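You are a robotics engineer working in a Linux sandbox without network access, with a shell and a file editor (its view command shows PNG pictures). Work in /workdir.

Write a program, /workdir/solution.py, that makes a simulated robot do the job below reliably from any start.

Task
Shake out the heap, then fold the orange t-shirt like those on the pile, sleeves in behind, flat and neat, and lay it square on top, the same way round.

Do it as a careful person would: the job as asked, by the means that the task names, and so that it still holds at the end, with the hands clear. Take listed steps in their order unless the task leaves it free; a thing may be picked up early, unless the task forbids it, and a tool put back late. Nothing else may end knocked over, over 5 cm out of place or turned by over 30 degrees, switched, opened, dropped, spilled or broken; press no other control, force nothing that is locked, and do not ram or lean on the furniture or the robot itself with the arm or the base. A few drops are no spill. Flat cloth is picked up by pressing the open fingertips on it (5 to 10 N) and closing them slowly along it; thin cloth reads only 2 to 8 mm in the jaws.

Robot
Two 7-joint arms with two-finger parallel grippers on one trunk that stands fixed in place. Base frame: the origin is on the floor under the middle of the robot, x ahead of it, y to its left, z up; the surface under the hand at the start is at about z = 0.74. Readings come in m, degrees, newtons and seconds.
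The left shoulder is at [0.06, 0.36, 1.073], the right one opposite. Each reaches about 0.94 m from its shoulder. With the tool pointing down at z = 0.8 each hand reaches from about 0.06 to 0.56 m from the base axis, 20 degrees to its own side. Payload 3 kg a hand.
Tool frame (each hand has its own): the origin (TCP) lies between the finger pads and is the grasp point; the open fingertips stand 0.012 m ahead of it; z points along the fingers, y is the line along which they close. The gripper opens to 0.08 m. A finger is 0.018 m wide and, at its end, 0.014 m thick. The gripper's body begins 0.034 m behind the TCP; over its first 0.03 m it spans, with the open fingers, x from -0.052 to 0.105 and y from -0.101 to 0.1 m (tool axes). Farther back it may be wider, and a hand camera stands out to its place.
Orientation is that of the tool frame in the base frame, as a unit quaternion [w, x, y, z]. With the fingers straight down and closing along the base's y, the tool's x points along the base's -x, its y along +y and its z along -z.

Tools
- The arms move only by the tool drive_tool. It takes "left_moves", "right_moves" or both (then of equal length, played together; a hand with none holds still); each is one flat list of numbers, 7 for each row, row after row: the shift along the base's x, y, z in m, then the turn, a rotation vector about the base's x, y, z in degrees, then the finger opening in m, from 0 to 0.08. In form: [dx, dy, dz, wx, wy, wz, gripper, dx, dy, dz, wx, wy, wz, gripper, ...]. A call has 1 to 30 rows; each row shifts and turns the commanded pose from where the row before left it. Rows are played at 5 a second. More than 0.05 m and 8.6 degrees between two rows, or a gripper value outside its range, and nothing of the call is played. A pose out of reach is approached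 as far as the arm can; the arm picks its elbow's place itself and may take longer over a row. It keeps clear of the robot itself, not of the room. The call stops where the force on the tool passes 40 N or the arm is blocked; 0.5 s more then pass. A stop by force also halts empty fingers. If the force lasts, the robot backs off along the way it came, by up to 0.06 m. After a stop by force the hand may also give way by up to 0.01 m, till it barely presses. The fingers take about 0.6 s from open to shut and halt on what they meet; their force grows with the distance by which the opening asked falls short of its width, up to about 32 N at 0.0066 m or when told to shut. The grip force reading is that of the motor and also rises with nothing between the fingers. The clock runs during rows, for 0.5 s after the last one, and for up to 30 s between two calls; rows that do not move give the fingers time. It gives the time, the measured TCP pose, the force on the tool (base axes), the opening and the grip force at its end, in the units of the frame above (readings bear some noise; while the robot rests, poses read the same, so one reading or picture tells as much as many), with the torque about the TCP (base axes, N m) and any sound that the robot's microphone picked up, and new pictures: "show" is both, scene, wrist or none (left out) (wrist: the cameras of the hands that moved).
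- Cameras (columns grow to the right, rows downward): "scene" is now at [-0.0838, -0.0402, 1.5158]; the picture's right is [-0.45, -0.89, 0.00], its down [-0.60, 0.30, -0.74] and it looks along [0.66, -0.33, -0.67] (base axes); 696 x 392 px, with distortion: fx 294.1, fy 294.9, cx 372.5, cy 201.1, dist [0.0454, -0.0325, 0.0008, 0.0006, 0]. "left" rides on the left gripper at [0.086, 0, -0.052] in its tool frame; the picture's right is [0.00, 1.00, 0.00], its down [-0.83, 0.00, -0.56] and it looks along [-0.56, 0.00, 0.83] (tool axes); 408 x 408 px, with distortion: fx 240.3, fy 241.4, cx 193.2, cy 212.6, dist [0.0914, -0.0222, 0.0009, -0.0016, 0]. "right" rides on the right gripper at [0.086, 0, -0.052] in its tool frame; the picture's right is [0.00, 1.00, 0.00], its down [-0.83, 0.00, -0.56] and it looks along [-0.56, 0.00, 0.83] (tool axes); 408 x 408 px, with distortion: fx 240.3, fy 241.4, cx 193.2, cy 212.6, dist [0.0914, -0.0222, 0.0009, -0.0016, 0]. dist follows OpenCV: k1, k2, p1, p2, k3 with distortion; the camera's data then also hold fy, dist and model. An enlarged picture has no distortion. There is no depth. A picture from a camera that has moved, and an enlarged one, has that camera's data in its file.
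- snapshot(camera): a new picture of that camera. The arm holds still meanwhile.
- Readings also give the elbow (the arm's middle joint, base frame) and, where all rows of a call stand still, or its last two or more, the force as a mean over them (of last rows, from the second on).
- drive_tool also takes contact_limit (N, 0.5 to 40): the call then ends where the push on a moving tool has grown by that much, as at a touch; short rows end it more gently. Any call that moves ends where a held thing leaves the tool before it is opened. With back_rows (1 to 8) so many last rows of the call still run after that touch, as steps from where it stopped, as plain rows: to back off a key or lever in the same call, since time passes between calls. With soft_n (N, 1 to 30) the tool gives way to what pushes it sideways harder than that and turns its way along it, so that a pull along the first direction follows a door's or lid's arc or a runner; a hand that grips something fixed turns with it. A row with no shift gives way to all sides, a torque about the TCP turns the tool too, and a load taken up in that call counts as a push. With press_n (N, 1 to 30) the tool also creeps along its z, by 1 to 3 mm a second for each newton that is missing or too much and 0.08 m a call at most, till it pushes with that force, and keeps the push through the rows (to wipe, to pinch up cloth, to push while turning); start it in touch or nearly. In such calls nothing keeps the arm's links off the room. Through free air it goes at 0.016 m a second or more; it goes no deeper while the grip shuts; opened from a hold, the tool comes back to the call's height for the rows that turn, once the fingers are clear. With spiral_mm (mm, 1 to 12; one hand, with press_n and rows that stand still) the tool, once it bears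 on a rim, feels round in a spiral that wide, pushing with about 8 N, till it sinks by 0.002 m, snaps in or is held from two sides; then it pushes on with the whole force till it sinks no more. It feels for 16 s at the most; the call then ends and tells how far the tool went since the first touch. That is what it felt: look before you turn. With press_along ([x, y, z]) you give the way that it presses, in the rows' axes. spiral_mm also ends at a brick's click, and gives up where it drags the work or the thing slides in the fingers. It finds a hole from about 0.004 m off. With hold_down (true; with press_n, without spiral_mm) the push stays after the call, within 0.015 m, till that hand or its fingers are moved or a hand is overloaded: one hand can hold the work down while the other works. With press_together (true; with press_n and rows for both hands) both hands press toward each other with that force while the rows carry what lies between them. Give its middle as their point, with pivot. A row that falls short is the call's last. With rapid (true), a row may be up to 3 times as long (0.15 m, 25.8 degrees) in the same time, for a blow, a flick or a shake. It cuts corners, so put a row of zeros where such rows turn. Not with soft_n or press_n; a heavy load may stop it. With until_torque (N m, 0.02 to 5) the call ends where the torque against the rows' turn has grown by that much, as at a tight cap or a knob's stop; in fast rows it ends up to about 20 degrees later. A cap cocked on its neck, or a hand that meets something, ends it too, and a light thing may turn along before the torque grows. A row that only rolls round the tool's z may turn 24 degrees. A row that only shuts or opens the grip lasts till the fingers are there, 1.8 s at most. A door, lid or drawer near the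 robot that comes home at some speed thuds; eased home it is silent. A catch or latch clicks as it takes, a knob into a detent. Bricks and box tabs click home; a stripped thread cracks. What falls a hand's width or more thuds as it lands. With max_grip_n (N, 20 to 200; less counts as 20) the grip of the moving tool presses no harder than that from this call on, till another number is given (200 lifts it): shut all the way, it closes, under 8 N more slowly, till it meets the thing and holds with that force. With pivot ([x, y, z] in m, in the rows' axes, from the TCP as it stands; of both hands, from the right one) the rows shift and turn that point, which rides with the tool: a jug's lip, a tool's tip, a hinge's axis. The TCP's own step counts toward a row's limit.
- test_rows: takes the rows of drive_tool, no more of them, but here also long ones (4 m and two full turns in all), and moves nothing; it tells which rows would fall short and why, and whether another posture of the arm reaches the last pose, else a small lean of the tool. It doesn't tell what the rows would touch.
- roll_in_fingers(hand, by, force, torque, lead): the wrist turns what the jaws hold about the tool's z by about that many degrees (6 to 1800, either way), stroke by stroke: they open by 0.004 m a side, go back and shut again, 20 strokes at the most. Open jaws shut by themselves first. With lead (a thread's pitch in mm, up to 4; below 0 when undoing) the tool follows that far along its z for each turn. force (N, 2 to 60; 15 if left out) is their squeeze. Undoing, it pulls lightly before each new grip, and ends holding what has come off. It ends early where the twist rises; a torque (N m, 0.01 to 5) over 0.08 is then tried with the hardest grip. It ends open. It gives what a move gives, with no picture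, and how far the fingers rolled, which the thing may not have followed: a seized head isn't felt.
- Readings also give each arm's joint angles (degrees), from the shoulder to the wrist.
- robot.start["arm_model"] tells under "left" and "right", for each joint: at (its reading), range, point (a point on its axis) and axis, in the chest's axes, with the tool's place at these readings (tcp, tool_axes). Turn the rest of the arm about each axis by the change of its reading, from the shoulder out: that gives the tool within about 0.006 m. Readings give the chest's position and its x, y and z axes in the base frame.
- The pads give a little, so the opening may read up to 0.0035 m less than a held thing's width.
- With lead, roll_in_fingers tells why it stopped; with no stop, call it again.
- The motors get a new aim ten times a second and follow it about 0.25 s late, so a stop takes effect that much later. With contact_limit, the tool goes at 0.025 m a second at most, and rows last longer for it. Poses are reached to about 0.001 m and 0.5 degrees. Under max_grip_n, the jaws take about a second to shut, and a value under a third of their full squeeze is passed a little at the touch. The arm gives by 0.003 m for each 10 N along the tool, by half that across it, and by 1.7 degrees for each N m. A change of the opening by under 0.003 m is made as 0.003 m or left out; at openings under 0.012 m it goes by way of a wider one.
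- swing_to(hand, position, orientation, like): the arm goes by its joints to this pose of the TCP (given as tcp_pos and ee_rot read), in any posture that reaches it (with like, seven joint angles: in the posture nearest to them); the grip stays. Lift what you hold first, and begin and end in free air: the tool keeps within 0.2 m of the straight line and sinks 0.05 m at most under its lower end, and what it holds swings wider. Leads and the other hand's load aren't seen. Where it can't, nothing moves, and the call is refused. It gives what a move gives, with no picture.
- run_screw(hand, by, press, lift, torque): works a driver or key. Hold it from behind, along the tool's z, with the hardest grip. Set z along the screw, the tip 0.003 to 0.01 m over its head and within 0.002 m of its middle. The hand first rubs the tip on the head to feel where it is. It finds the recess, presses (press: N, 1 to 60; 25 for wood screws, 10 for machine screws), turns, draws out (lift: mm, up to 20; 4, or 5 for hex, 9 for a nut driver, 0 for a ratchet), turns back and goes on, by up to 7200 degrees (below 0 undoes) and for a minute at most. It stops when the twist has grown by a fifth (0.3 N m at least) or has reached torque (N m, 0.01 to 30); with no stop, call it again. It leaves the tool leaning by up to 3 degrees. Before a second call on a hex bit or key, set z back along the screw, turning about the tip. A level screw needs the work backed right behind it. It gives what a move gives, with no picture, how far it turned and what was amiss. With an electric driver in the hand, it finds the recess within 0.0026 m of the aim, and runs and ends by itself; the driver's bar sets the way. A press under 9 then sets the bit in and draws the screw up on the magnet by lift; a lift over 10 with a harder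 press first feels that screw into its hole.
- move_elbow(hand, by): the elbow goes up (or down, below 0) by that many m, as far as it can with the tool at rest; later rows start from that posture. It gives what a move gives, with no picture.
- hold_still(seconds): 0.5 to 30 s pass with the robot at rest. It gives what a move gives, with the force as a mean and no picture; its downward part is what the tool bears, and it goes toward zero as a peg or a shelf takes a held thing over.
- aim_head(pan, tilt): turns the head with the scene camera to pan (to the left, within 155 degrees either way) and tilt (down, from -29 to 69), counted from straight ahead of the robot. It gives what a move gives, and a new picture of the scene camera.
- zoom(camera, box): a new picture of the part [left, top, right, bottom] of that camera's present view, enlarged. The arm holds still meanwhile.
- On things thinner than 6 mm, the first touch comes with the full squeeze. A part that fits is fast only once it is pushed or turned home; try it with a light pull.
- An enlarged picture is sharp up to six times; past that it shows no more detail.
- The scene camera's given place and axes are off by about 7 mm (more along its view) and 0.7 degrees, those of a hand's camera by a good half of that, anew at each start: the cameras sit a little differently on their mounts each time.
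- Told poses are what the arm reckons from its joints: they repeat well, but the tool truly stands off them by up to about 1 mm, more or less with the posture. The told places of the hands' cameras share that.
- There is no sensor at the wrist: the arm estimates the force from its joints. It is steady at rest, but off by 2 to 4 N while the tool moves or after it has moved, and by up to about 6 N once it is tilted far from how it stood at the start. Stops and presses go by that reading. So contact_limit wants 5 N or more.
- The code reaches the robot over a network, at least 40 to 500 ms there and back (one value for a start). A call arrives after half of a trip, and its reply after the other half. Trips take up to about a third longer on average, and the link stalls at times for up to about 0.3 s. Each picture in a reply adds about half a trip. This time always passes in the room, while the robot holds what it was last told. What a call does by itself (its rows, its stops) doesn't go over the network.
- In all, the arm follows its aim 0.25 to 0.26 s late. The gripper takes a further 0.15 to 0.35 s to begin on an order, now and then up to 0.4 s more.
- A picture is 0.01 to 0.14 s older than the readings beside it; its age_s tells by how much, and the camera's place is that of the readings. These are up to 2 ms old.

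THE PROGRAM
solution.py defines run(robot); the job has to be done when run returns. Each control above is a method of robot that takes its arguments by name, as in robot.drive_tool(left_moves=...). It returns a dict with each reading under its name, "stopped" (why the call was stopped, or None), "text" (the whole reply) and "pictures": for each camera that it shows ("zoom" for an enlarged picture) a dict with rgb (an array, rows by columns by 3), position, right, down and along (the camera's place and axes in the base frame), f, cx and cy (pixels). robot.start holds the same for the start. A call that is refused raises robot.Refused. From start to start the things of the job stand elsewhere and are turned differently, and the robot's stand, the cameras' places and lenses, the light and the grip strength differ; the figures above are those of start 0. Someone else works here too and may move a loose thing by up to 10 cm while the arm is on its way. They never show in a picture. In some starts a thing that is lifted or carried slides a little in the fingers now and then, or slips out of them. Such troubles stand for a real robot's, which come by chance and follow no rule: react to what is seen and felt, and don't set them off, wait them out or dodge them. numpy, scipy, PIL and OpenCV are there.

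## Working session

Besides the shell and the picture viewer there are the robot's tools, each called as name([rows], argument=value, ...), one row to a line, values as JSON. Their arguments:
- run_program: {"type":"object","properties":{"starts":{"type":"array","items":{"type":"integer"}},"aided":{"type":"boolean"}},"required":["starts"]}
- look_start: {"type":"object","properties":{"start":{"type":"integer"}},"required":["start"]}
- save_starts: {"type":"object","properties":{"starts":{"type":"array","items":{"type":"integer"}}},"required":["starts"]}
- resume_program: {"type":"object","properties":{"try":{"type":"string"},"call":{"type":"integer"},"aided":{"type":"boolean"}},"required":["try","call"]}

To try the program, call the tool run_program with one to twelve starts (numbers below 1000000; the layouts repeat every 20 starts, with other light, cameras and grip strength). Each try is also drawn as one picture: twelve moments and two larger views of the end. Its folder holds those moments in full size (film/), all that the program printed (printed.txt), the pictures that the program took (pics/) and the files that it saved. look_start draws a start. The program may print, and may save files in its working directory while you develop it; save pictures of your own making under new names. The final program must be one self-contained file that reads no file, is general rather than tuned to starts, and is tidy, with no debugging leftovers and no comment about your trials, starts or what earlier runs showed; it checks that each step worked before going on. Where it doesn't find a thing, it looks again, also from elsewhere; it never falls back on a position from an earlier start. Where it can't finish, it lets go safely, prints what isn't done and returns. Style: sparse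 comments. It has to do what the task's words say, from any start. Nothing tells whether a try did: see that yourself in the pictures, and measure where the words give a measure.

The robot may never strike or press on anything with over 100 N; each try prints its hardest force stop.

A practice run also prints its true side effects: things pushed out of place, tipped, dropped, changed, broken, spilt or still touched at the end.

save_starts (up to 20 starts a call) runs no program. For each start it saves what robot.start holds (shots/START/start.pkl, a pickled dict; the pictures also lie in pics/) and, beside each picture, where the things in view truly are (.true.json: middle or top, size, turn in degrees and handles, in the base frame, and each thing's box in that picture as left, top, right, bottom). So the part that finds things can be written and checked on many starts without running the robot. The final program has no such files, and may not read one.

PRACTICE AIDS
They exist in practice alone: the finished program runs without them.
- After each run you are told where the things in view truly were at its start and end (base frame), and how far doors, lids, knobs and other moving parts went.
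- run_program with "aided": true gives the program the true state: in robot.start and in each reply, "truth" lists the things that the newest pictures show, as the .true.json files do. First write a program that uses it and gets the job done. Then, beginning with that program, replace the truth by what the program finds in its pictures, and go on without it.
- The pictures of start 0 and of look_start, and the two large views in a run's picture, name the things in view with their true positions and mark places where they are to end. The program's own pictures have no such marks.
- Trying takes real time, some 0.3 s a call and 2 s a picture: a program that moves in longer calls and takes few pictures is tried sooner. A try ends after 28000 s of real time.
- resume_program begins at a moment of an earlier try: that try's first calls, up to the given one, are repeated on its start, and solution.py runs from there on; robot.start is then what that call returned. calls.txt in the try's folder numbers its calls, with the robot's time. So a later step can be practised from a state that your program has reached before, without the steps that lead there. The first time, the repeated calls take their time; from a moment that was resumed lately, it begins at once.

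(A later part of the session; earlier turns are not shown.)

View /tmp/s.png

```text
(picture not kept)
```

```bash
cd /workdir; cmp solution.py dev/final_d.py && echo "solution = final_d"; python3 - <<'E'
import cv2,glob,numpy as np,os
def num(f): return int(os.path.basename(f).split('_')[0])
ims=[]
for s in (507,508,510,512,513,515):
    fs=sorted(glob.glob(f'runs/037_start{s}/pics/*.png'),key=num)
    first=[f for f in fs if f.endswith('left.png')][3]
    f=[f for f in fs if 'zoom' in f and num(f)<num(first)][-1]
    im=cv2.resize(cv2.imread(f),(620,380)); cv2.putText(im,f'{s} hang',(5,20),0,0.7,(0,255,255),2); ims.append(im)
for f in sorted(glob.glob('/tmp/rl/037_start519/v*_shoulder.png')+glob.glob('/tmp/rl/037_start519/v*_hem.png'))[:3]:
    im=cv2.resize(cv2.imread(f)[70:],(620,380)); cv2.putText(im,'519 '+os.path.basename(f),(5,20),0,0.7,(0,255,255),2); ims.append(im)
cv2.imwrite('/tmp/s.png',np.vstack([np.hstack(ims[i:i+3]) for i in range(0,9,3)]))
E
```

```text
solution = final_d
```

View /tmp/s.png

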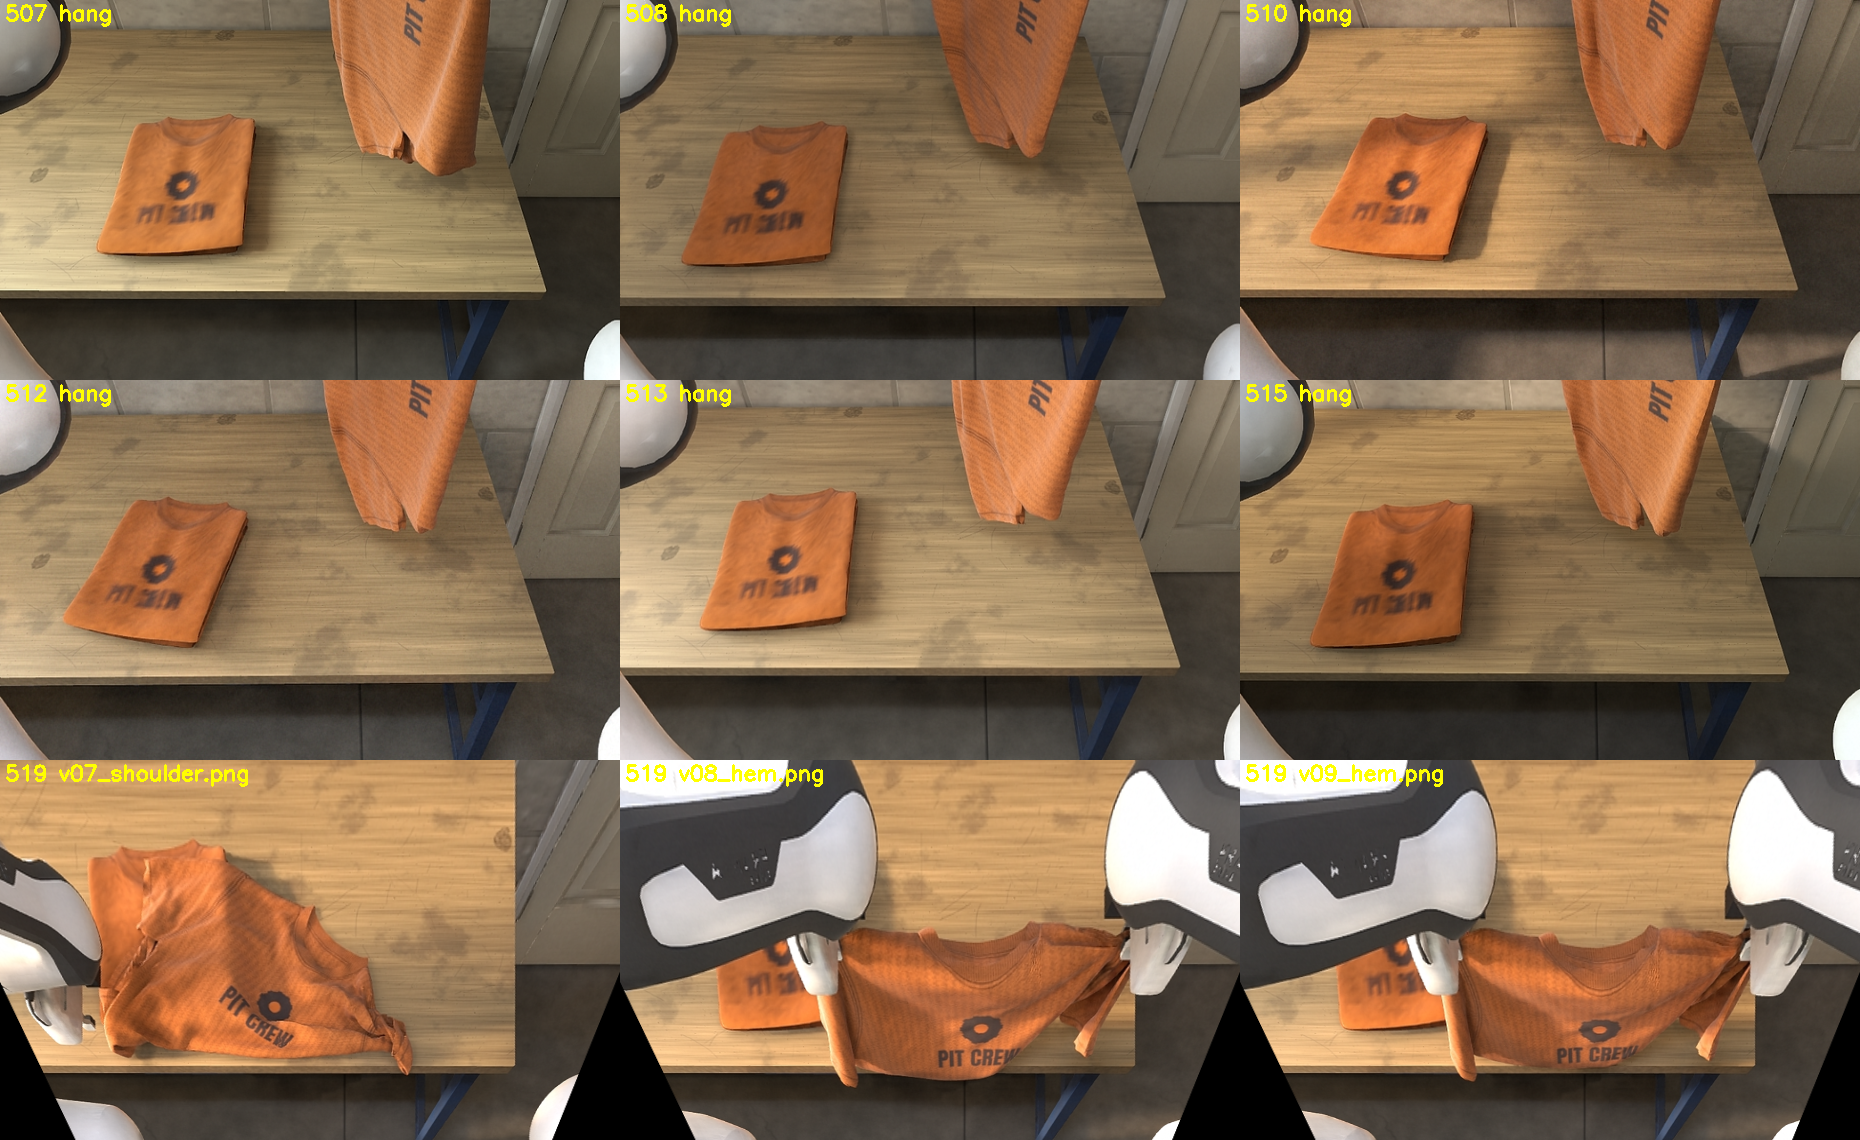

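```bash
cd /workdir; cmp solution.py dev/final_d.py && echo same; wc -l solution.py; ls dev | head -100; ls runs | tail -20
```

```text
same
1062 solution.py
brief.py
chain.py
col.py
dev_a.py
devtools.py
e1.py
e10.py
e11.py
e12.py
e13.py
e14.py
e15.py
e2.py
e2a.py
e3.py
e4.py
e4head.py
e5.py
e6.py
e7.py
e8.py
e9.py
fake.py
fakerun.py
final.py
final_a.py
final_b.py
final_c.py
final_d.py
geo.py
hull.py
job10.py
job11.py
job12.py
job3.py
job5.py
job6.py
job7.py
job8.py
job9.py
lib.py
lib_old.py
main.py
meas.py
mk.sh
mkresume.py
mkresume2.py
r.py
relief.py
relog.py
replay.py
sheet.py
shirt.py
stack.py
top.py
tops.py
030_start410
030_start411
031_start407
032_start407
033_start407
034_start407
035_start407
036_start407
037_start507
037_start508
037_start510
037_start511
037_start512
037_start513
037_start514
037_start515
037_start516
037_start517
037_start518
037_start519
```

```bash
cd /workdir; sed -n 1,420p solution.py
```

```text
"""Shakes out the heaped t-shirt, folds it and lays it on the pile."""
import re

import numpy as np
import cv2
from scipy.ndimage import map_coordinates
from scipy.optimize import least_squares
from scipy.spatial.transform import Rotation as Rot

HANDS = ('left', 'right')
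SIDE = {'left': 1, 'right': -1}
OPEN = 0.08
TIP = 0.012
UP = np.array([0.0, 0.0, 1.0])
DOWNWARD = Rot.from_euler('y', 180, degrees=True)


class Retry(Exception):
    """A step did not work out."""


def vec(*a):
    return np.array(a, float)


def at(xy, z):
    return vec(xy[0], xy[1], z)


def norm(v):
    return float(np.linalg.norm(v))


def unit(v):
    return np.asarray(v, float) / max(norm(v), 1e-9)


def heading(v):
    return float(np.degrees(np.arctan2(v[1], v[0])))


def toward(angle):
    return vec(np.cos(np.radians(angle)), np.sin(np.radians(angle)))


def wrap(a):
    return (a + 180) % 360 - 180


# ---------------------------------------------------------------- pictures

def project(pic, points):
    d = np.asarray(points, float) - pic['position']
    z = np.maximum(d @ pic['along'], 1e-3)
    x, y = d @ pic['right'] / z, d @ pic['down'] / z
    k = pic.get('dist')
    if k is not None:
        r2 = np.minimum(x * x + y * y, 2.5)
        g = 1 + k[0] * r2 + k[1] * r2 * r2
        x, y = (x * g + 2 * k[2] * x * y + k[3] * (r2 + 2 * x * x),
                y * g + k[2] * (r2 + 2 * y * y) + 2 * k[3] * x * y)
    return np.stack([pic['cx'] + pic['f'] * x, pic['cy'] + pic.get('fy', pic['f']) * y], -1)


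def axes(pic):
    return np.stack([pic['right'], pic['down'], pic['along']], 1)


def remounted(pic, error):
    """The picture with its camera shifted and turned on its mount."""
    old = axes(pic)
    new = old @ Rot.from_rotvec(error[3:]).as_matrix()
    return dict(pic, position=pic['position'] + old @ error[:3], right=new[:, 0], down=new[:, 1], along=new[:, 2])


def onto_level(eye, points, z):
    """Slides points along their lines of sight to the height z."""
    d = np.asarray(points, float) - eye
    return eye + d * ((z - eye[2]) / d[..., 2:])


class Sheet:
    """A plane sampled as an image."""

    def __init__(self, origin, rows, cols, size, res):
        self.origin, self.rows, self.cols, self.res = origin, rows, cols, res
        self.shape = (int(size[0] / res), int(size[1] / res))
        r, c = np.indices(self.shape)
        self.grid = self.point(np.stack([c, r], -1))

    def point(self, px):
        px = np.asarray(px, float)
        return self.origin + self.res * (px[..., :1] * self.cols + px[..., 1:] * self.rows)

    def pixel(self, p):
        d = np.asarray(p, float) - self.origin
        return np.stack([d @ self.cols, d @ self.rows], -1) / self.res

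    def paint(self, pic):
        uv = project(pic, self.grid).astype(np.float32)
        h, w = pic['rgb'].shape[:2]
        seen = (uv[..., 0] >= 0) & (uv[..., 0] <= w - 1) & (uv[..., 1] >= 0) & (uv[..., 1] <= h - 1)
        return cv2.remap(pic['rgb'], uv[..., 0], uv[..., 1], cv2.INTER_LINEAR), seen


def table_sheet(z):
    return Sheet(vec(1.1, 0.7, z), vec(-1, 0, 0), vec(0, -1, 0), (0.9, 1.3), 0.002)


def redness(rgb):
    im = cv2.GaussianBlur(rgb.astype(np.float32), (0, 0), 0.8)
    return np.log((im[..., 0] + 4) / (im[..., 1] + 4))


def yellowness(rgb):
    im = cv2.GaussianBlur(rgb.astype(np.float32), (0, 0), 1.2)
    return np.log((im[..., 0] + 4) / (im[..., 2] + 4))


def disc(r):
    return cv2.getStructuringElement(cv2.MORPH_ELLIPSE, (2 * r + 1, 2 * r + 1))


def grow(mask, r):
    return cv2.dilate(mask.astype(np.uint8), disc(r)) > 0


def shrink(mask, r):
    return cv2.erode(mask.astype(np.uint8), disc(r)) > 0


def burnt_rim(im):
    """The rim of cloth so brightly lit that only its blue tells it from the table."""
    blue = cv2.GaussianBlur(im[..., 2].astype(np.float32), (0, 0), 0.8)
    low, high = cv2.erode(blue, disc(6)), cv2.dilate(blue, disc(6))
    return (im[..., 0] > 235) & (yellowness(im) > 0.5) & (low < 0.7 * high) & (blue < 0.35 * low + 0.65 * high)


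def blobs(mask, least):
    _, labels, stats, _ = cv2.connectedComponentsWithStats(mask.astype(np.uint8))
    return [labels == i for i in np.argsort(-stats[1:, 4]) + 1 if stats[i, 4] >= least]


def fill(mask):
    outlines, _ = cv2.findContours(mask.astype(np.uint8), cv2.RETR_EXTERNAL, cv2.CHAIN_APPROX_NONE)
    return cv2.drawContours(np.zeros(mask.shape, np.uint8), outlines, -1, 1, -1) > 0


def outline(mask):
    outlines, _ = cv2.findContours(mask.astype(np.uint8), cv2.RETR_EXTERNAL, cv2.CHAIN_APPROX_NONE)
    return max(outlines, key=len)[:, 0].astype(float)


def wood_grain(sheet, pic):
    """The fine pattern of the bare table top, and where it is seen."""
    im, seen = sheet.paint(pic)
    red, yellow = redness(im), yellowness(im)
    tinted = seen & (yellow > 0.25)
    level = np.percentile(red[tinted], 35) if tinted.any() else 0.0
    bare = shrink(tinted & (red < level + 0.15), 4)
    grey = np.log(im.astype(np.float32).sum(-1) + 10)
    return cv2.GaussianBlur(grey, (0, 0), 1.2) - cv2.GaussianBlur(grey, (0, 0), 6), bare


def grain_matches(sheet, one, two, half=20, reach=20):
    """Pairs of points on the sheet that show the same spot of the table in two views."""
    (a, bare_a), (b, bare_b) = one, two
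    pairs, m = [], half + reach
    for r in range(m, sheet.shape[0] - m, 16):
        for c in range(m, sheet.shape[1] - m, 16):
            window = np.s_[r - half:r + half + 1, c - half:c + half + 1]
            if not (bare_a[window].all() and bare_b[window].mean() > 0.9):
                continue
            score = cv2.matchTemplate(b[r - m:r + m + 1, c - m:c + m + 1], a[window], cv2.TM_CCOEFF_NORMED)
            _, best, _, (x, y) = cv2.minMaxLoc(score)
            if best < 0.6 or not (0 < x < 2 * reach and 0 < y < 2 * reach):
                continue
            (l, _, rr), (u, _, d) = score[y, x - 1:x + 2], score[y - 1:y + 2, x]
            dx = 0.5 * (l - rr) / min(l + rr - 2 * best, -1e-6)
            dy = 0.5 * (u - d) / min(u + d - 2 * best, -1e-6)
            pairs.append([(c, r), (c + x + dx - reach, r + y + dy - reach)])
    return sheet.point(np.array(pairs).reshape(-1, 2, 2))


def calibrate(head, views, z):
    """Mount errors of the cameras and the table's height, from the grain that they all see."""
    names = ('scene',) + HANDS
    errors = {n: np.zeros(6) for n in names}
    sigma = np.concatenate([[0.006] * 3, [0.01] * 3] + [[0.003] * 3, [0.006] * 3] * 2 + [[0.001]])
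    prior = z
    for _ in range(2):
        sheet = table_sheet(z)
        shown = remounted(head, errors['scene'])
        grain = wood_grain(sheet, shown)
        rays = []
        for name, pic in views:
            fixed = remounted(pic, errors[name])
            pairs = grain_matches(sheet, wood_grain(sheet, fixed), grain)
            if len(pairs):
                rays.append((name, pic, (pairs[:, 0] - fixed['position']) @ axes(fixed),
                             (pairs[:, 1] - shown['position']) @ axes(shown)))

        def unpack(x):
            x = x * sigma
            return {n: x[6 * i:6 * i + 6] for i, n in enumerate(names)}, prior + x[-1]

        def hit(pic, error, dirs, level):
            pic = remounted(pic, error)
            return onto_level(pic['position'], pic['position'] + dirs @ axes(pic).T, level)[:, :2]

        def misfit(x):
            e, level = unpack(x)
            gaps = [(hit(pic, e[n], own, level) - hit(head, e['scene'], heads, level)).ravel() / 0.001
                    for n, pic, own, heads in rays]
            return np.concatenate([2 * x] + [gap / (1 + gap ** 2) ** 0.25 for gap in gaps])

        fit = least_squares(misfit, np.zeros(19))
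        errors, z = unpack(fit.x)
    return errors, z


# ------------------------------------------------------------------- arms

def steps(a, b):
    return {h: (b[h][0] - a[h][0], (b[h][1] * a[h][1].inv()).as_rotvec(degrees=True)) for h in a}


def effort(moves, shift, turn):
    return max(max(norm(d) / shift, norm(w) / turn) for d, w in moves.values())


class Body:
    """Moves the hands through waypoints and takes corrected pictures."""

    def __init__(self, robot):
        self.robot = robot
        self.state = dict(robot.start)
        self.grip = {h: OPEN if self.state[h + '_opening'] > 0.03 else 0.0 for h in HANDS}
        chest = np.array(self.state.get('chest position', (0, 0, 1.073)), float)
        self.shoulder = {h: chest + vec(0.06, 0.36 * SIDE[h], 0) for h in HANDS}
        self.errors = {n: np.zeros(6) for n in ('scene',) + HANDS}
        self.view = None
        self.gaze = None

    def pos(self, h):
        return np.array(self.state[h + '_tcp_pos'], float)

    def rot(self, h):
        w, x, y, z = self.state[h + '_ee_rot']
        return Rot.from_quat([x, y, z, w])

    def bearing(self, h, p):
        return heading(p[:2] - self.shoulder[h][:2])

    def spin_near(self, h, p, spin, period=360):
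        """The equivalent turn of the hand that lies best within the wrist's range."""
        middle = self.bearing(h, p) - SIDE[h] * (45 if period == 360 else 20)
        return middle + (spin - middle + period / 2) % period - period / 2

    def spin(self, h):
        x, y, z, w = (self.rot(h) * DOWNWARD.inv()).as_quat()
        return self.spin_near(h, self.pos(h), np.degrees(2 * np.arctan2(z, w)))

    def lean(self, h, p):
        """How far the fingers must point away from the shoulder for the wrist to reach p."""
        d = p - self.shoulder[h]
        a = np.radians(np.arange(0, 80.0, 0.25))
        span = np.hypot(norm(d[:2]) - 0.207 * np.sin(a) - 0.0885 * np.cos(a), d[2] + 0.207 * np.cos(a) - 0.0885 * np.sin(a))
        easy = np.nonzero(span <= np.interp(d[2], [-0.22, 0.0, 0.3, 0.5], [0.705, 0.67, 0.665, 0.675]))[0]
        return float(np.degrees(a[easy[0] if len(easy) else np.argmin(span)]))

    def attitude(self, h, p, spin, tilt):
        """Fingers down, turned by spin; tilt is a level vector in degrees toward which they point."""
        out = toward(self.bearing(h, p))
        lean = self.lean(h, p)
        if lean > 0:
            tilt = tilt + out * max(0.0, lean - tilt @ out)
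        return Rot.from_rotvec([tilt[1], -tilt[0], 0], degrees=True) * Rot.from_euler('z', spin, degrees=True) * DOWNWARD

    def course(self, paths, step):
        """Poses a row apart; paths: hand -> list of dicts with any of p, spin, tilt and grip."""
        now = {h: dict(p=self.pos(h), spin=self.spin(h), tilt=None, grip=self.grip[h]) for h in paths}
        for h, state in now.items():
            z = self.rot(h).as_matrix()[:, 2]
            tilt = unit(z[:2]) * np.degrees(np.arccos(np.clip(-z[2], -1, 1)))
            rest = tilt - toward(self.bearing(h, state['p'])) * self.lean(h, state['p'])
            state['tilt'] = tilt if norm(rest) > 3 else np.zeros(2)
        course = []
        for i in range(max(len(p) for p in paths.values())):
            goal = {h: {**now[h], **(paths[h][i] if i < len(paths[h]) else {})} for h in paths}

            def poses(t):
                mixed = {h: [now[h][k] + (goal[h][k] - now[h][k]) * t for k in ('p', 'spin', 'tilt')] for h in paths}
                return {h: (m[0], self.attitude(h, *m), goal[h]['grip']) for h, m in mixed.items()}

            ts = np.linspace(0, 1, 13)
            fine = [poses(t) for t in ts]
            spent = np.cumsum([0] + [effort(steps(a, b), step, 8.0) + 1e-6 for a, b in zip(fine, fine[1:])])
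            count = max(1, int(np.ceil(spent[-1] - 0.01)))
            course += [poses(t) for t in np.interp(np.linspace(0, spent[-1], count + 1)[1:], spent, ts)]
            now = goal
        return course

    def take(self, reply):
        self.state.update(reply)
        return reply

    def play(self, rows, **options):
        """Returns how many of the rows were played."""
        reply = self.take(self.robot.drive_tool(**{h + '_moves': [float(v) for row in r for v in row] for h, r in rows.items()}, **options))
        for h, r in rows.items():
            self.grip[h] = r[-1][6]
        row = re.search(r'row (\d+)', reply['stopped'] or '')
        return int(row.group(1)) - 1 if row else len(r)

    def move(self, paths, step=0.047, **options):
        """True when the hands got there."""
        course, halts = self.course(paths, step), 0
        goal = course[-1]
        while course:
            last, rows, source = {h: (self.pos(h), self.rot(h)) for h in paths}, {h: [] for h in paths}, []
            for i, pose in enumerate(course):
                moves = steps(last, pose)
                parts = max(1, int(np.ceil(effort(moves, 0.0499, 8.55))))
                for h, (d, w) in moves.items():
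                    rows[h] += [[*d / parts, *w / parts, pose[h][2]]] * parts
                source += [i] * parts
                last = pose
            played = self.play({h: r[:30] for h, r in rows.items()}, **options)
            course = course[source[played]:] if played < len(source) else []
            if self.state['stopped']:
                halts += 1
                if halts > 3 or 'left the tool' not in self.state['stopped']:
                    break
        missed = [h for h in paths if norm(goal[h][0] - self.pos(h)) > 0.012]
        return not missed

    def swing(self, h, p, spin, tilt=np.zeros(2)):
        """Takes a free hand to p with the elbow up."""
        x, y, z, w = self.attitude(h, p, spin, tilt).as_quat()
        bearing = self.bearing(h, p)
        like = [-SIDE[h] * bearing, 10, 0, 110, 0, 60, -SIDE[h] * (bearing - spin)]
        try:
            self.take(self.robot.swing_to(hand=h, position=[float(v) for v in p], orientation=[w, x, y, z], like=like))
        except self.robot.Refused:
            self.move({h: [dict(p=p, spin=spin, tilt=tilt)]})

    def holds(self, h, least=0.0008):
        return self.grip[h] == 0 and self.state[h + '_opening'] > least

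    def snap(self, camera):
        reply = self.robot.snapshot(camera=camera)
        return remounted(reply['pictures'][camera], self.errors[camera])

    def aim(self, pan, tilt):
        if self.gaze != (pan, tilt):
            self.gaze = (pan, tilt)
            self.view = self.take(self.robot.aim_head(pan=pan, tilt=tilt))['pictures']['scene']

    def zoom(self, points):
        """An enlarged head picture that takes in the points."""
        uv = project(self.view, points)
        size = vec(*self.view['rgb'].shape[1::-1])
        low, high = np.clip(uv.min(0), 0, size - 20), np.clip(uv.max(0), 20, size)
        reply = self.robot.zoom(camera='scene', box=[int(v) for v in (*low, *high)])
        return remounted(reply['pictures']['zoom'], self.errors['scene'])


# ------------------------------------------------------------------ shirt

# The flat shirt: u across it from its middle, v down it from the collar's top, in m.
TOP_EDGE = np.array([(0.0, 0.017), (0.035, 0.014), (0.06, 0.008), (0.0785, 0.0), (0.092, 0.012), (0.14, 0.036), (0.212, 0.063)])
BADGE_V = 0.205
LENGTH = 0.685
FOLD_U = 0.14
FOLDED = vec(0.28, 0.365)
PILE_RIM = vec(0.132, 0.147)
PILE_TAPER = 0.039
PILE_TOP = 0.039


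class Frame:
    """The shirt's own axes on the table; angle is the heading from the collar to the hem."""

    def __init__(self, origin, angle):
        self.origin, self.angle = origin, angle
        self.basis = np.array([toward(angle + 90), toward(angle)])

    def point(self, u, v):
        return self.origin + vec(u, v) @ self.basis

    def local(self, xy):
        return (xy - self.origin) @ self.basis.T


def edge_distance(sheet, mask):
    """A function that tells how far points lie outside the mask."""
    m = mask.astype(np.uint8)
    field = cv2.distanceTransform(1 - m, cv2.DIST_L2, 5) - cv2.distanceTransform(m, cv2.DIST_L2, 5)
    field = cv2.GaussianBlur(field, (0, 0), 0.8) * sheet.res

    def distance(xy):
        px = sheet.pixel(np.concatenate([xy, np.full(xy.shape[:-1] + (1,), sheet.origin[2])], -1))
        return map_coordinates(field, [px[..., 1], px[..., 0]], order=1, mode='nearest')
    return distance


def find_collar(sheet, mask):
    """Fits the neckline and shoulders to the mask's outline: frame, half the neck's extra width, misfit."""
    u = np.linspace(-0.2, 0.2, 101)
    v = np.interp(abs(u), *TOP_EDGE.T)
    weight = np.where(abs(u) < 0.11, 1.0, 0.4)
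    distance = edge_distance(sheet, mask)
    rim = sheet.point(outline(mask))[:, :2]

    def gaps(x):
        frame = Frame(x[:2], x[2] * 500)
        return weight * distance(frame.origin + np.stack([u + x[3] * np.clip(u / 0.0785, -1, 1), v], 1) @ frame.basis)

    guesses = []
```

```bash
cd /workdir; sed -n 420,760p solution.py
```

```text
    guesses = []
    for i in range(0, len(rim), 2):
        ahead = np.roll(rim, -i, 0)[:130]
        other = ahead[np.argmin(abs(np.linalg.norm(ahead - rim[i], axis=1) - 0.157))]
        guesses += [vec(*(rim[i] + other) / 2, (heading(other - rim[i]) + turn) / 500, 0) for turn in (-90, 90)]
    inside = [x for x in guesses if distance(Frame(x[:2], x[2] * 500).point(0, 0.1)[None])[0] < -0.05]
    fits = [least_squares(lambda x: np.append(gaps(x), 0.5 * x[3]), x, loss='soft_l1', f_scale=0.002, x_scale=0.01)
            for x in sorted(inside, key=lambda x: np.mean(abs(gaps(x))))[:6]]
    if not fits:
        return None, 0.0, 1.0
    best = min(fits, key=lambda f: f.cost)
    return Frame(best.x[:2], best.x[2] * 500), best.x[3], float(np.mean(abs(best.fun)))


def ink(im, mask):
    red = cv2.GaussianBlur(im[..., 0].astype(np.float32), (0, 0), 0.6)
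    hue = redness(im)
    return (red < 0.68 * cv2.morphologyEx(red, cv2.MORPH_CLOSE, disc(12))) & (hue < np.median(hue[mask]) - 0.06) & shrink(mask, 2)


def find_print(sheet, dark):
    """The shirt's frame from the badge and the lettering below it, or None."""
    xy = sheet.grid[..., :2]
    solid = grow(shrink(fill(dark), 9), 9)
    for blob in blobs(solid, int(0.0016 / sheet.res ** 2)):
        badge = xy[blob]
        centre = badge.mean(0)
        spread = np.sqrt(np.linalg.eigvalsh(np.cov(badge.T)))
        letters = xy[dark & ~grow(blob, 3)]
        letters = letters[np.linalg.norm(letters - centre, axis=1) < 0.125]
        if spread[1] > 1.7 * spread[0] or len(letters) * sheet.res ** 2 < 0.0012:
            continue
        down = unit(np.median(letters, 0) - centre)
        for _ in range(3):
            depth = (letters - centre) @ down
            row = letters[abs(depth - np.median(depth)) < 0.028]
            across = np.linalg.eigh(np.cov(row.T))[1][:, 0]
            down = across * np.sign(across @ down)
        if unit(row.mean(0) - centre) @ down > 0.93 and len(row) > 0.6 * len(letters):
            return Frame(centre - BADGE_V * down, heading(down))
    return None


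def find_pile(sheet, mask):
    """The frame (u to the left, v to the collar) of the pile's top shirt, from the two edges that face away from the head."""
    rim = sheet.point(outline(mask))[:, :2]
    centre, (width, length), angle = cv2.minAreaRect(rim.astype(np.float32))
    if abs(min(width, length) - FOLDED[0]) > 0.06 or abs(max(width, length) - FOLDED[1]) > 0.06:
        return None
    frame = Frame(vec(*centre), (angle + 45) % 90 - 45)
    for _ in range(3):
        u, v = frame.local(rim).T
        left, far = (u > 0.08) & (abs(v) < 0.12), (v > 0.08) & (abs(u) < 0.11)
        slope, side = np.polyfit(v[left], u[left], 1)
        frame = Frame(frame.point(side - PILE_RIM[0], np.mean(v[far]) - PILE_RIM[1]), frame.angle + np.degrees(slope - PILE_TAPER))
    return frame


def table_edges(sheet, im):
    """x of the table top's near edge and y of its right edge."""
    shade = cv2.GaussianBlur(np.log(im[..., :2].sum(-1) + 10.0), (0, 0), 1) + yellowness(im)
    x, y = sheet.grid[:, 0, 0], sheet.grid[0, :, 1]
    near = np.gradient(np.median(shade[:, abs(y) < 0.2], 1)) * (abs(x - 0.36) < 0.08)
    right = np.gradient(np.median(shade[abs(x - 0.7) < 0.25], 0)) * (abs(y + 0.38) < 0.09)
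    return x[np.argmin(near)] + 0.015, y[np.argmin(right)]


class Stack:
    """The shirt on the pile, measured in the pile's frame from pictures taken above it."""

    def __init__(self, pile, top, pics):
        def level(height):
            return Sheet(at(pile.point(0.22, 0.26), top + height), at(-pile.basis[1], 0), at(-pile.basis[0], 0), (0.52, 0.44), 0.002)

        self.u, self.v = pile.local(level(0).grid[..., :2]).transpose(2, 0, 1)
        self.inner = (abs(self.u) < 0.12) & (self.v > -0.162) & (self.v < 0.1)
        heights = np.arange(-0.01, 0.08, 0.002)
        scores = np.array([self.agreement(level(h), pics) for h in heights])
        self.height = cv2.medianBlur(heights[scores.argmax(0)].astype(np.float32), 5)
        self.sure = shrink(scores.max(0) > 0.3, 2)
        self.shapes = [self.cloth(*level(0.014).paint(pic)) for pic in pics]
        sheet = level(np.median(self.height[np.hypot(self.u, self.v + 0.05) < 0.06]))
        prints = [find_print(sheet, ink(sheet.paint(pic)[0], shape)) for pic, shape in zip(pics, self.shapes)]
        self.prints = [(*pile.local(p.point(0, BADGE_V)), wrap(p.angle - 180 - pile.angle)) for p in prints if p]

    @staticmethod
    def agreement(sheet, pics):
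        """How alike the fine pattern is in all pictures, where they are cast on the sheet."""
        total = power = 0
        for pic in pics:
            im, seen = sheet.paint(pic)
            grey = np.log(im.astype(np.float32).sum(-1) + 10)
            fine = (cv2.GaussianBlur(grey, (0, 0), 0.7) - cv2.GaussianBlur(grey, (0, 0), 4)) * shrink(seen, 6)
            fine /= np.sqrt(cv2.GaussianBlur(fine ** 2, (0, 0), 2) + 1e-5)
            total, power = total + fine, power + fine ** 2
        return cv2.GaussianBlur(total ** 2 - power, (0, 0), 4.5) / (cv2.GaussianBlur(power, (0, 0), 4.5) + 1e-6) / (len(pics) - 1)

    def cloth(self, im, seen):
        red = redness(im)
        table = seen & (abs(self.u) > 0.19) & (self.v > -0.1)
        found = blobs(fill(seen & ((red > np.median(red[table]) + 0.2) | burnt_rim(im))), 1000)
        return found[0] if found else self.inner

    def edges(self):
        """How far the cloth reaches to the right, near, left and far side, each seen from above that side."""
        return [np.percentile(w[shape], 99.8) for w, shape in zip((-self.u, -self.v, self.u, self.v), self.shapes)]

    def misplaced(self):
        if not self.prints:
            return 'the print does not show on top'
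        u, v, turn = np.median(self.prints, 0)
        if abs(u - 0.003) > 0.02 or abs(v + 0.018) > 0.024 or abs(turn) > 6:
            return 'the shirt does not lie square on the pile'
        if (self.edges() > vec(0.165, 0.206, 0.163, 0.203)).any():
            return 'the shirt sticks out over the pile'
        return None

    def bumps(self):
        height, spots = self.height * (self.inner & self.sure), []
        while height.max() > 0.035 and len(spots) < 5:
            peak = np.unravel_index(np.argmax(cv2.GaussianBlur(height, (0, 0), 2) + (height > 0.035)), height.shape)
            spots.append((self.u[peak], self.v[peak]))
            height[np.hypot(self.u - spots[-1][0], self.v - spots[-1][1]) < 0.045] = 0
        return spots

    def uneven(self):
        heights = self.height[self.inner & self.sure]
        if len(heights) > 1000 and (np.percentile(heights, 98) > 0.039 or np.mean(heights < 0.007) > 0.08):
            return 'the shirt does not lie flat'
        return None


# -------------------------------------------------------------------- job

LEVEL = np.zeros(2)
ONE_LAYER, TWO_LAYERS, THREE_LAYERS, FOUR_LAYERS = 0.0008, 0.0019, 0.0036, 0.0048
NARROW = 0.025
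COLLAR_FIT = 0.003
TRAIL = toward(-48)
SHOULDER = vec(0.195, 0.076)
HALF = 0.378
ATTEMPTS, PLACINGS, PATIENCE = 8, 3, 1200


class Job:
    def __init__(self, robot):
        self.b = Body(robot)
        self.z = 0.74
        self.pile = None
        self.on_pile = False
        self.trailed = False
        self.face_up = False
        self.span = 0.0

    # looking

    def look_table(self, pan=0):
        self.b.aim(pan, 45)
        return self.b.zoom([vec(x, y, self.z) for x in (0.3, 1.0) for y in (-0.48, 0.6)])

    def survey(self):
        b = self.b
        views = [(h, b.robot.start['pictures'][h]) for h in HANDS]
        for stops in ({'left': (0.52, 0.2, -75), 'right': (0.72, -0.3, 100)}, {'left': (0.6, 0.62, -90), 'right': (0.55, -0.2, 60)}):
            b.move({h: [dict(p=vec(x, y, self.z + 0.3), spin=s)] for h, (x, y, s) in stops.items()})
            views += [(h, b.snap(h)) for h in HANDS]
        b.move({h: [dict(p=self.berth(h), spin=0.0)] for h in HANDS})
        head = self.look_table()
        b.errors, self.z = calibrate(head, views, self.z)
        head = remounted(head, b.errors['scene'])
        self.sheet = table_sheet(self.z)
        self.xy = self.sheet.grid[..., :2]
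        im, seen = self.sheet.paint(head)
        self.edges = vec(*table_edges(self.sheet, im))
        self.top = (self.xy > self.edges + 0.02).all(-1) & (self.xy[..., 0] < 1.0)
        self.wood = np.median(redness(im)[seen & self.top & (im[..., 0] < 245)])
        return self.locate_pile(head) or any(self.locate_pile(self.look_table(pan)) for pan in (20, 40, -20))

    def orange(self, im, seen):
        return ((redness(im) > self.wood + 0.18) | burnt_rim(im)) & seen

    def locate_pile(self, pic):
        sheet = table_sheet(self.z + PILE_TOP)
        for mask in blobs(fill(self.orange(*sheet.paint(pic))), 15000):
            frame = find_pile(sheet, mask)
            if frame is not None and frame.origin[1] > 0.15:
                self.pile = frame
                flat = self.sheet.pixel(onto_level(pic['position'], sheet.point(outline(mask)), self.z))
                self.pile_mask = grow(cv2.fillPoly(np.zeros(mask.shape, np.uint8), [np.int32(flat.round())], 1), 4)
                self.pile_y = min(frame.point(-FOLDED[0] / 2, v)[1] for v in (-0.18, 0.18))
                self.spot = vec(self.edges[0] + 0.12, self.pile_y - 0.18)
                return True
        return False

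    def shirt(self):
        """The shirt beside the pile, and its print."""
        for pan in (0, -25, 25):
            pic = self.look_table(pan)
            im, seen = self.sheet.paint(pic)
            found = blobs(fill(self.orange(im, seen) & ~self.pile_mask), 1000)
            if found:
                return found[0], ink(im, found[0])
        raise Retry('the shirt is not in sight')

    def edge_at(self, mask, y, end):
        """x of the near (end = min) or far (max) edge of the shirt on the line y."""
        lines = [self.xy[mask & (abs(self.xy[..., 1] - y - d) < 0.002)][:, 0] for d in (-0.02, -0.01, 0, 0.01, 0.02)]
        if not all(len(line) for line in lines):
            raise Retry('the shirt does not lie where it was laid')
        return float(np.median([end(line) for line in lines]))

    def corner(self, h, mask, score):
        """A place and turn for pinching the part of the mask that scores highest within the hand's reach."""
        xy = self.xy[mask & self.top]
        reach = np.linalg.norm(xy - self.b.shoulder[h][:2], axis=1)
        xy = xy[(reach > 0.36) & (reach < 0.83)]
        if len(xy) < 200:
            raise Retry('the shirt is out of reach')
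        tip = xy[np.argmax(score(xy))]
        d = np.linalg.norm(xy - tip, axis=1)
        p, spin = xy[d < 0.03].mean(0), heading(xy[d < 0.06].mean(0) - tip)
        return p, self.b.bearing(h, p) if self.b.lean(h, at(p, self.z)) > 3 else self.b.spin_near(h, p, spin, 180)

    # handling

    def berth(self, h):
        return vec(0.45, SIDE[h] * 0.58, self.z + 0.3)

    def close_on_cloth(self, hands, widths, force):
        widths = [widths[0], *widths]
        for _ in range(3):
            if widths:
                widths = widths[self.b.play({h: [[0] * 6 + [w] for w in widths] for h in hands}, press_n=force):]

    def pinch(self, targets, width=0.05, above=0.008, force=7, least=ONE_LAYER, tilts=None):
        """Presses the open fingertips on the cloth and closes them; returns the hands that caught too little."""
        b = self.b
        there = b.move({h: [dict(p=at(p, self.z + above + np.clip(b.pos(h)[2] - self.z, 0.06, 0.13)), spin=spin, tilt=(tilts or {}).get(h, LEVEL), grip=width),
                            dict(p=at(p, self.z + TIP + above))] for h, (p, spin) in targets.items()})
        if not there and max(norm(b.pos(h)[:2] - p) for h, (p, _) in targets.items()) > 0.012:
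            raise Retry('a hand did not get to the cloth')
        self.close_on_cloth(targets, np.linspace(width, 0, 6), force)
        for _ in range(3):
            thin = [h for h in targets if b.holds(h) and not b.holds(h, least)]
            if thin:
                b.play({h: [[0] * 6 + [NARROW]] * 3 for h in thin})
                self.close_on_cloth(thin, np.linspace(NARROW, 0, 4), force + 2)
        missed = [h for h in targets if not b.holds(h, least)]
        b.move({h: [dict(grip=width), {}, dict(p=b.pos(h) + 0.04 * UP)] if h in missed else [dict(p=b.pos(h) + 0.012 * UP)] for h in targets})
        return missed

    def take(self, targets, **how):
        if self.pinch(targets, **how):
            raise Retry('the pinch caught nothing')

    def let_go(self, hands, opening=0.05):
        b = self.b
        b.move({h: [dict(grip=opening), {}, dict(p=b.pos(h) + 0.07 * UP)] for h in hands}, step=0.025)

    def clear(self, hands):
        for h in hands:
            self.b.move({h: [dict(grip=OPEN), {}, self.lifted([h], 0.14)[h]]})
            self.b.swing(h, self.berth(h), 0.0)

    def check_hold(self, hands, least=ONE_LAYER):
        if not all(self.b.holds(h, least) for h in hands):
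            raise Retry('the shirt slipped in the fingers')

    def carry(self, *stops, step=0.047):
        there = self.b.move({h: [s[h] for s in stops] for h in stops[0]}, step=step)
        self.check_hold(stops[0])
        if not there:
            raise Retry('an arm was stopped on its way')

    def lifted(self, hands, height):
        return {h: dict(p=at(self.b.pos(h), max(self.b.pos(h)[2], self.z + height))) for h in hands}

    def shake(self, hands, size=0.09):
        rows = [[0, 0, dz, 0, 0, 0, 0] for dz in [-size, size] * 2] + [[0] * 7] * 2
        self.b.play({h: rows for h in hands}, rapid=True)
        self.check_hold(hands)

    def settle(self):
        self.b.take(self.b.robot.hold_still(seconds=1.0))

    def pair(self, x, y, height):
        """The hands side by side, the shirt spanned between them."""
        return {h: dict(p=vec(x, y + SIDE[h] * self.span / 2, self.z + height), spin=-SIDE[h] * 90.0, tilt=LEVEL) for h in HANDS}

    def abreast(self, middle, angle, height, tilts=(0, 0), lead=0.0):
        """The left hand beyond the right one in the direction angle, each tilted toward the left."""
        side = toward(angle + 90)
        return {h: dict(p=at(middle + SIDE[h] * self.span / 2 * toward(angle) + (h == 'left') * lead * side, self.z + height), spin=angle, tilt=tilt * side)
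                for h, tilt in zip(HANDS, tilts)}

    # shaking out

    def take_heap(self):
        b = self.b
        mask, dark = self.shirt()
        frame, middle = find_print(self.sheet, dark), self.xy[mask].mean(0)
        b.swing('right', at(np.clip(middle, (0.5, -0.4), (0.7, 0.0)) - (0.05, 0), self.z + 0.36), 0.0, vec(-12, 0))
        im, seen = self.sheet.paint(b.snap('right'))
        red = redness(im)
        bare = seen & self.top & ~grow(mask | self.pile_mask, 15)
        close = fill(seen & (red > np.median(red[bare]) + 0.18)) & self.top & ~self.pile_mask if bare.any() else mask & seen
        if (close & mask).sum() < 0.6 * max(close.sum(), 1000):
            raise Retry('the shirt has moved')
        foot = blobs(mask & (close | ~seen), 1)[0]
        middle = self.xy[foot].mean(0)
        if self.trailed:
            target = self.corner('right', foot, lambda xy: -xy @ TRAIL)
        elif frame is not None and foot.sum() * self.sheet.res ** 2 > 0.08:
            target = self.corner('right', foot, lambda xy: frame.local(xy) @ (1, -0.5))
        else:
            target = self.corner('right', foot, lambda xy: np.linalg.norm(xy - middle, axis=1))
        self.take({'right': target})
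        self.trailed = False

    def dangle(self, h):
        """Shakes the shirt from one hand; returns how far it hangs down."""
        b = self.b
        midway = at((b.pos(h)[:2] + self.spot) / 2, max(b.pos(h)[2], self.z + 0.45))
        self.carry({h: dict(p=midway, spin=-SIDE[h] * 45.0, tilt=LEVEL)}, {h: dict(p=at(self.spot, self.z + 0.86))})
        self.shake([h])
        b.aim(0, 28)
        self.settle()
        sheet = Sheet(at(self.spot + (0, 0.08), self.z + 0.86), -UP, vec(0, -1, 0), (0.86, 0.2), 0.002)
        im, seen = sheet.paint(b.snap('scene'))
        found = blobs(self.orange(im, seen), 1000)
        length = max(np.nonzero(part)[0].max() for part in found) * sheet.res if found else 0.8
        return length

    def take_tail(self):
        """Trails the shirt from the right hand and takes its lowest end with the left; returns the span between them."""
        if self.dangle('right') < 0.6:
            raise Retry('the shirt is not held by an end')
        hand, height = self.spot + 0.33 * TRAIL, 0.57
        for _ in range(2):
            self.carry({'right': dict(p=at(hand, self.z + height))}, step=0.035)
            tail = self.shirt()[0] & ((self.xy - hand) @ TRAIL < -0.15) & (self.xy[..., 0] < hand[0])
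```

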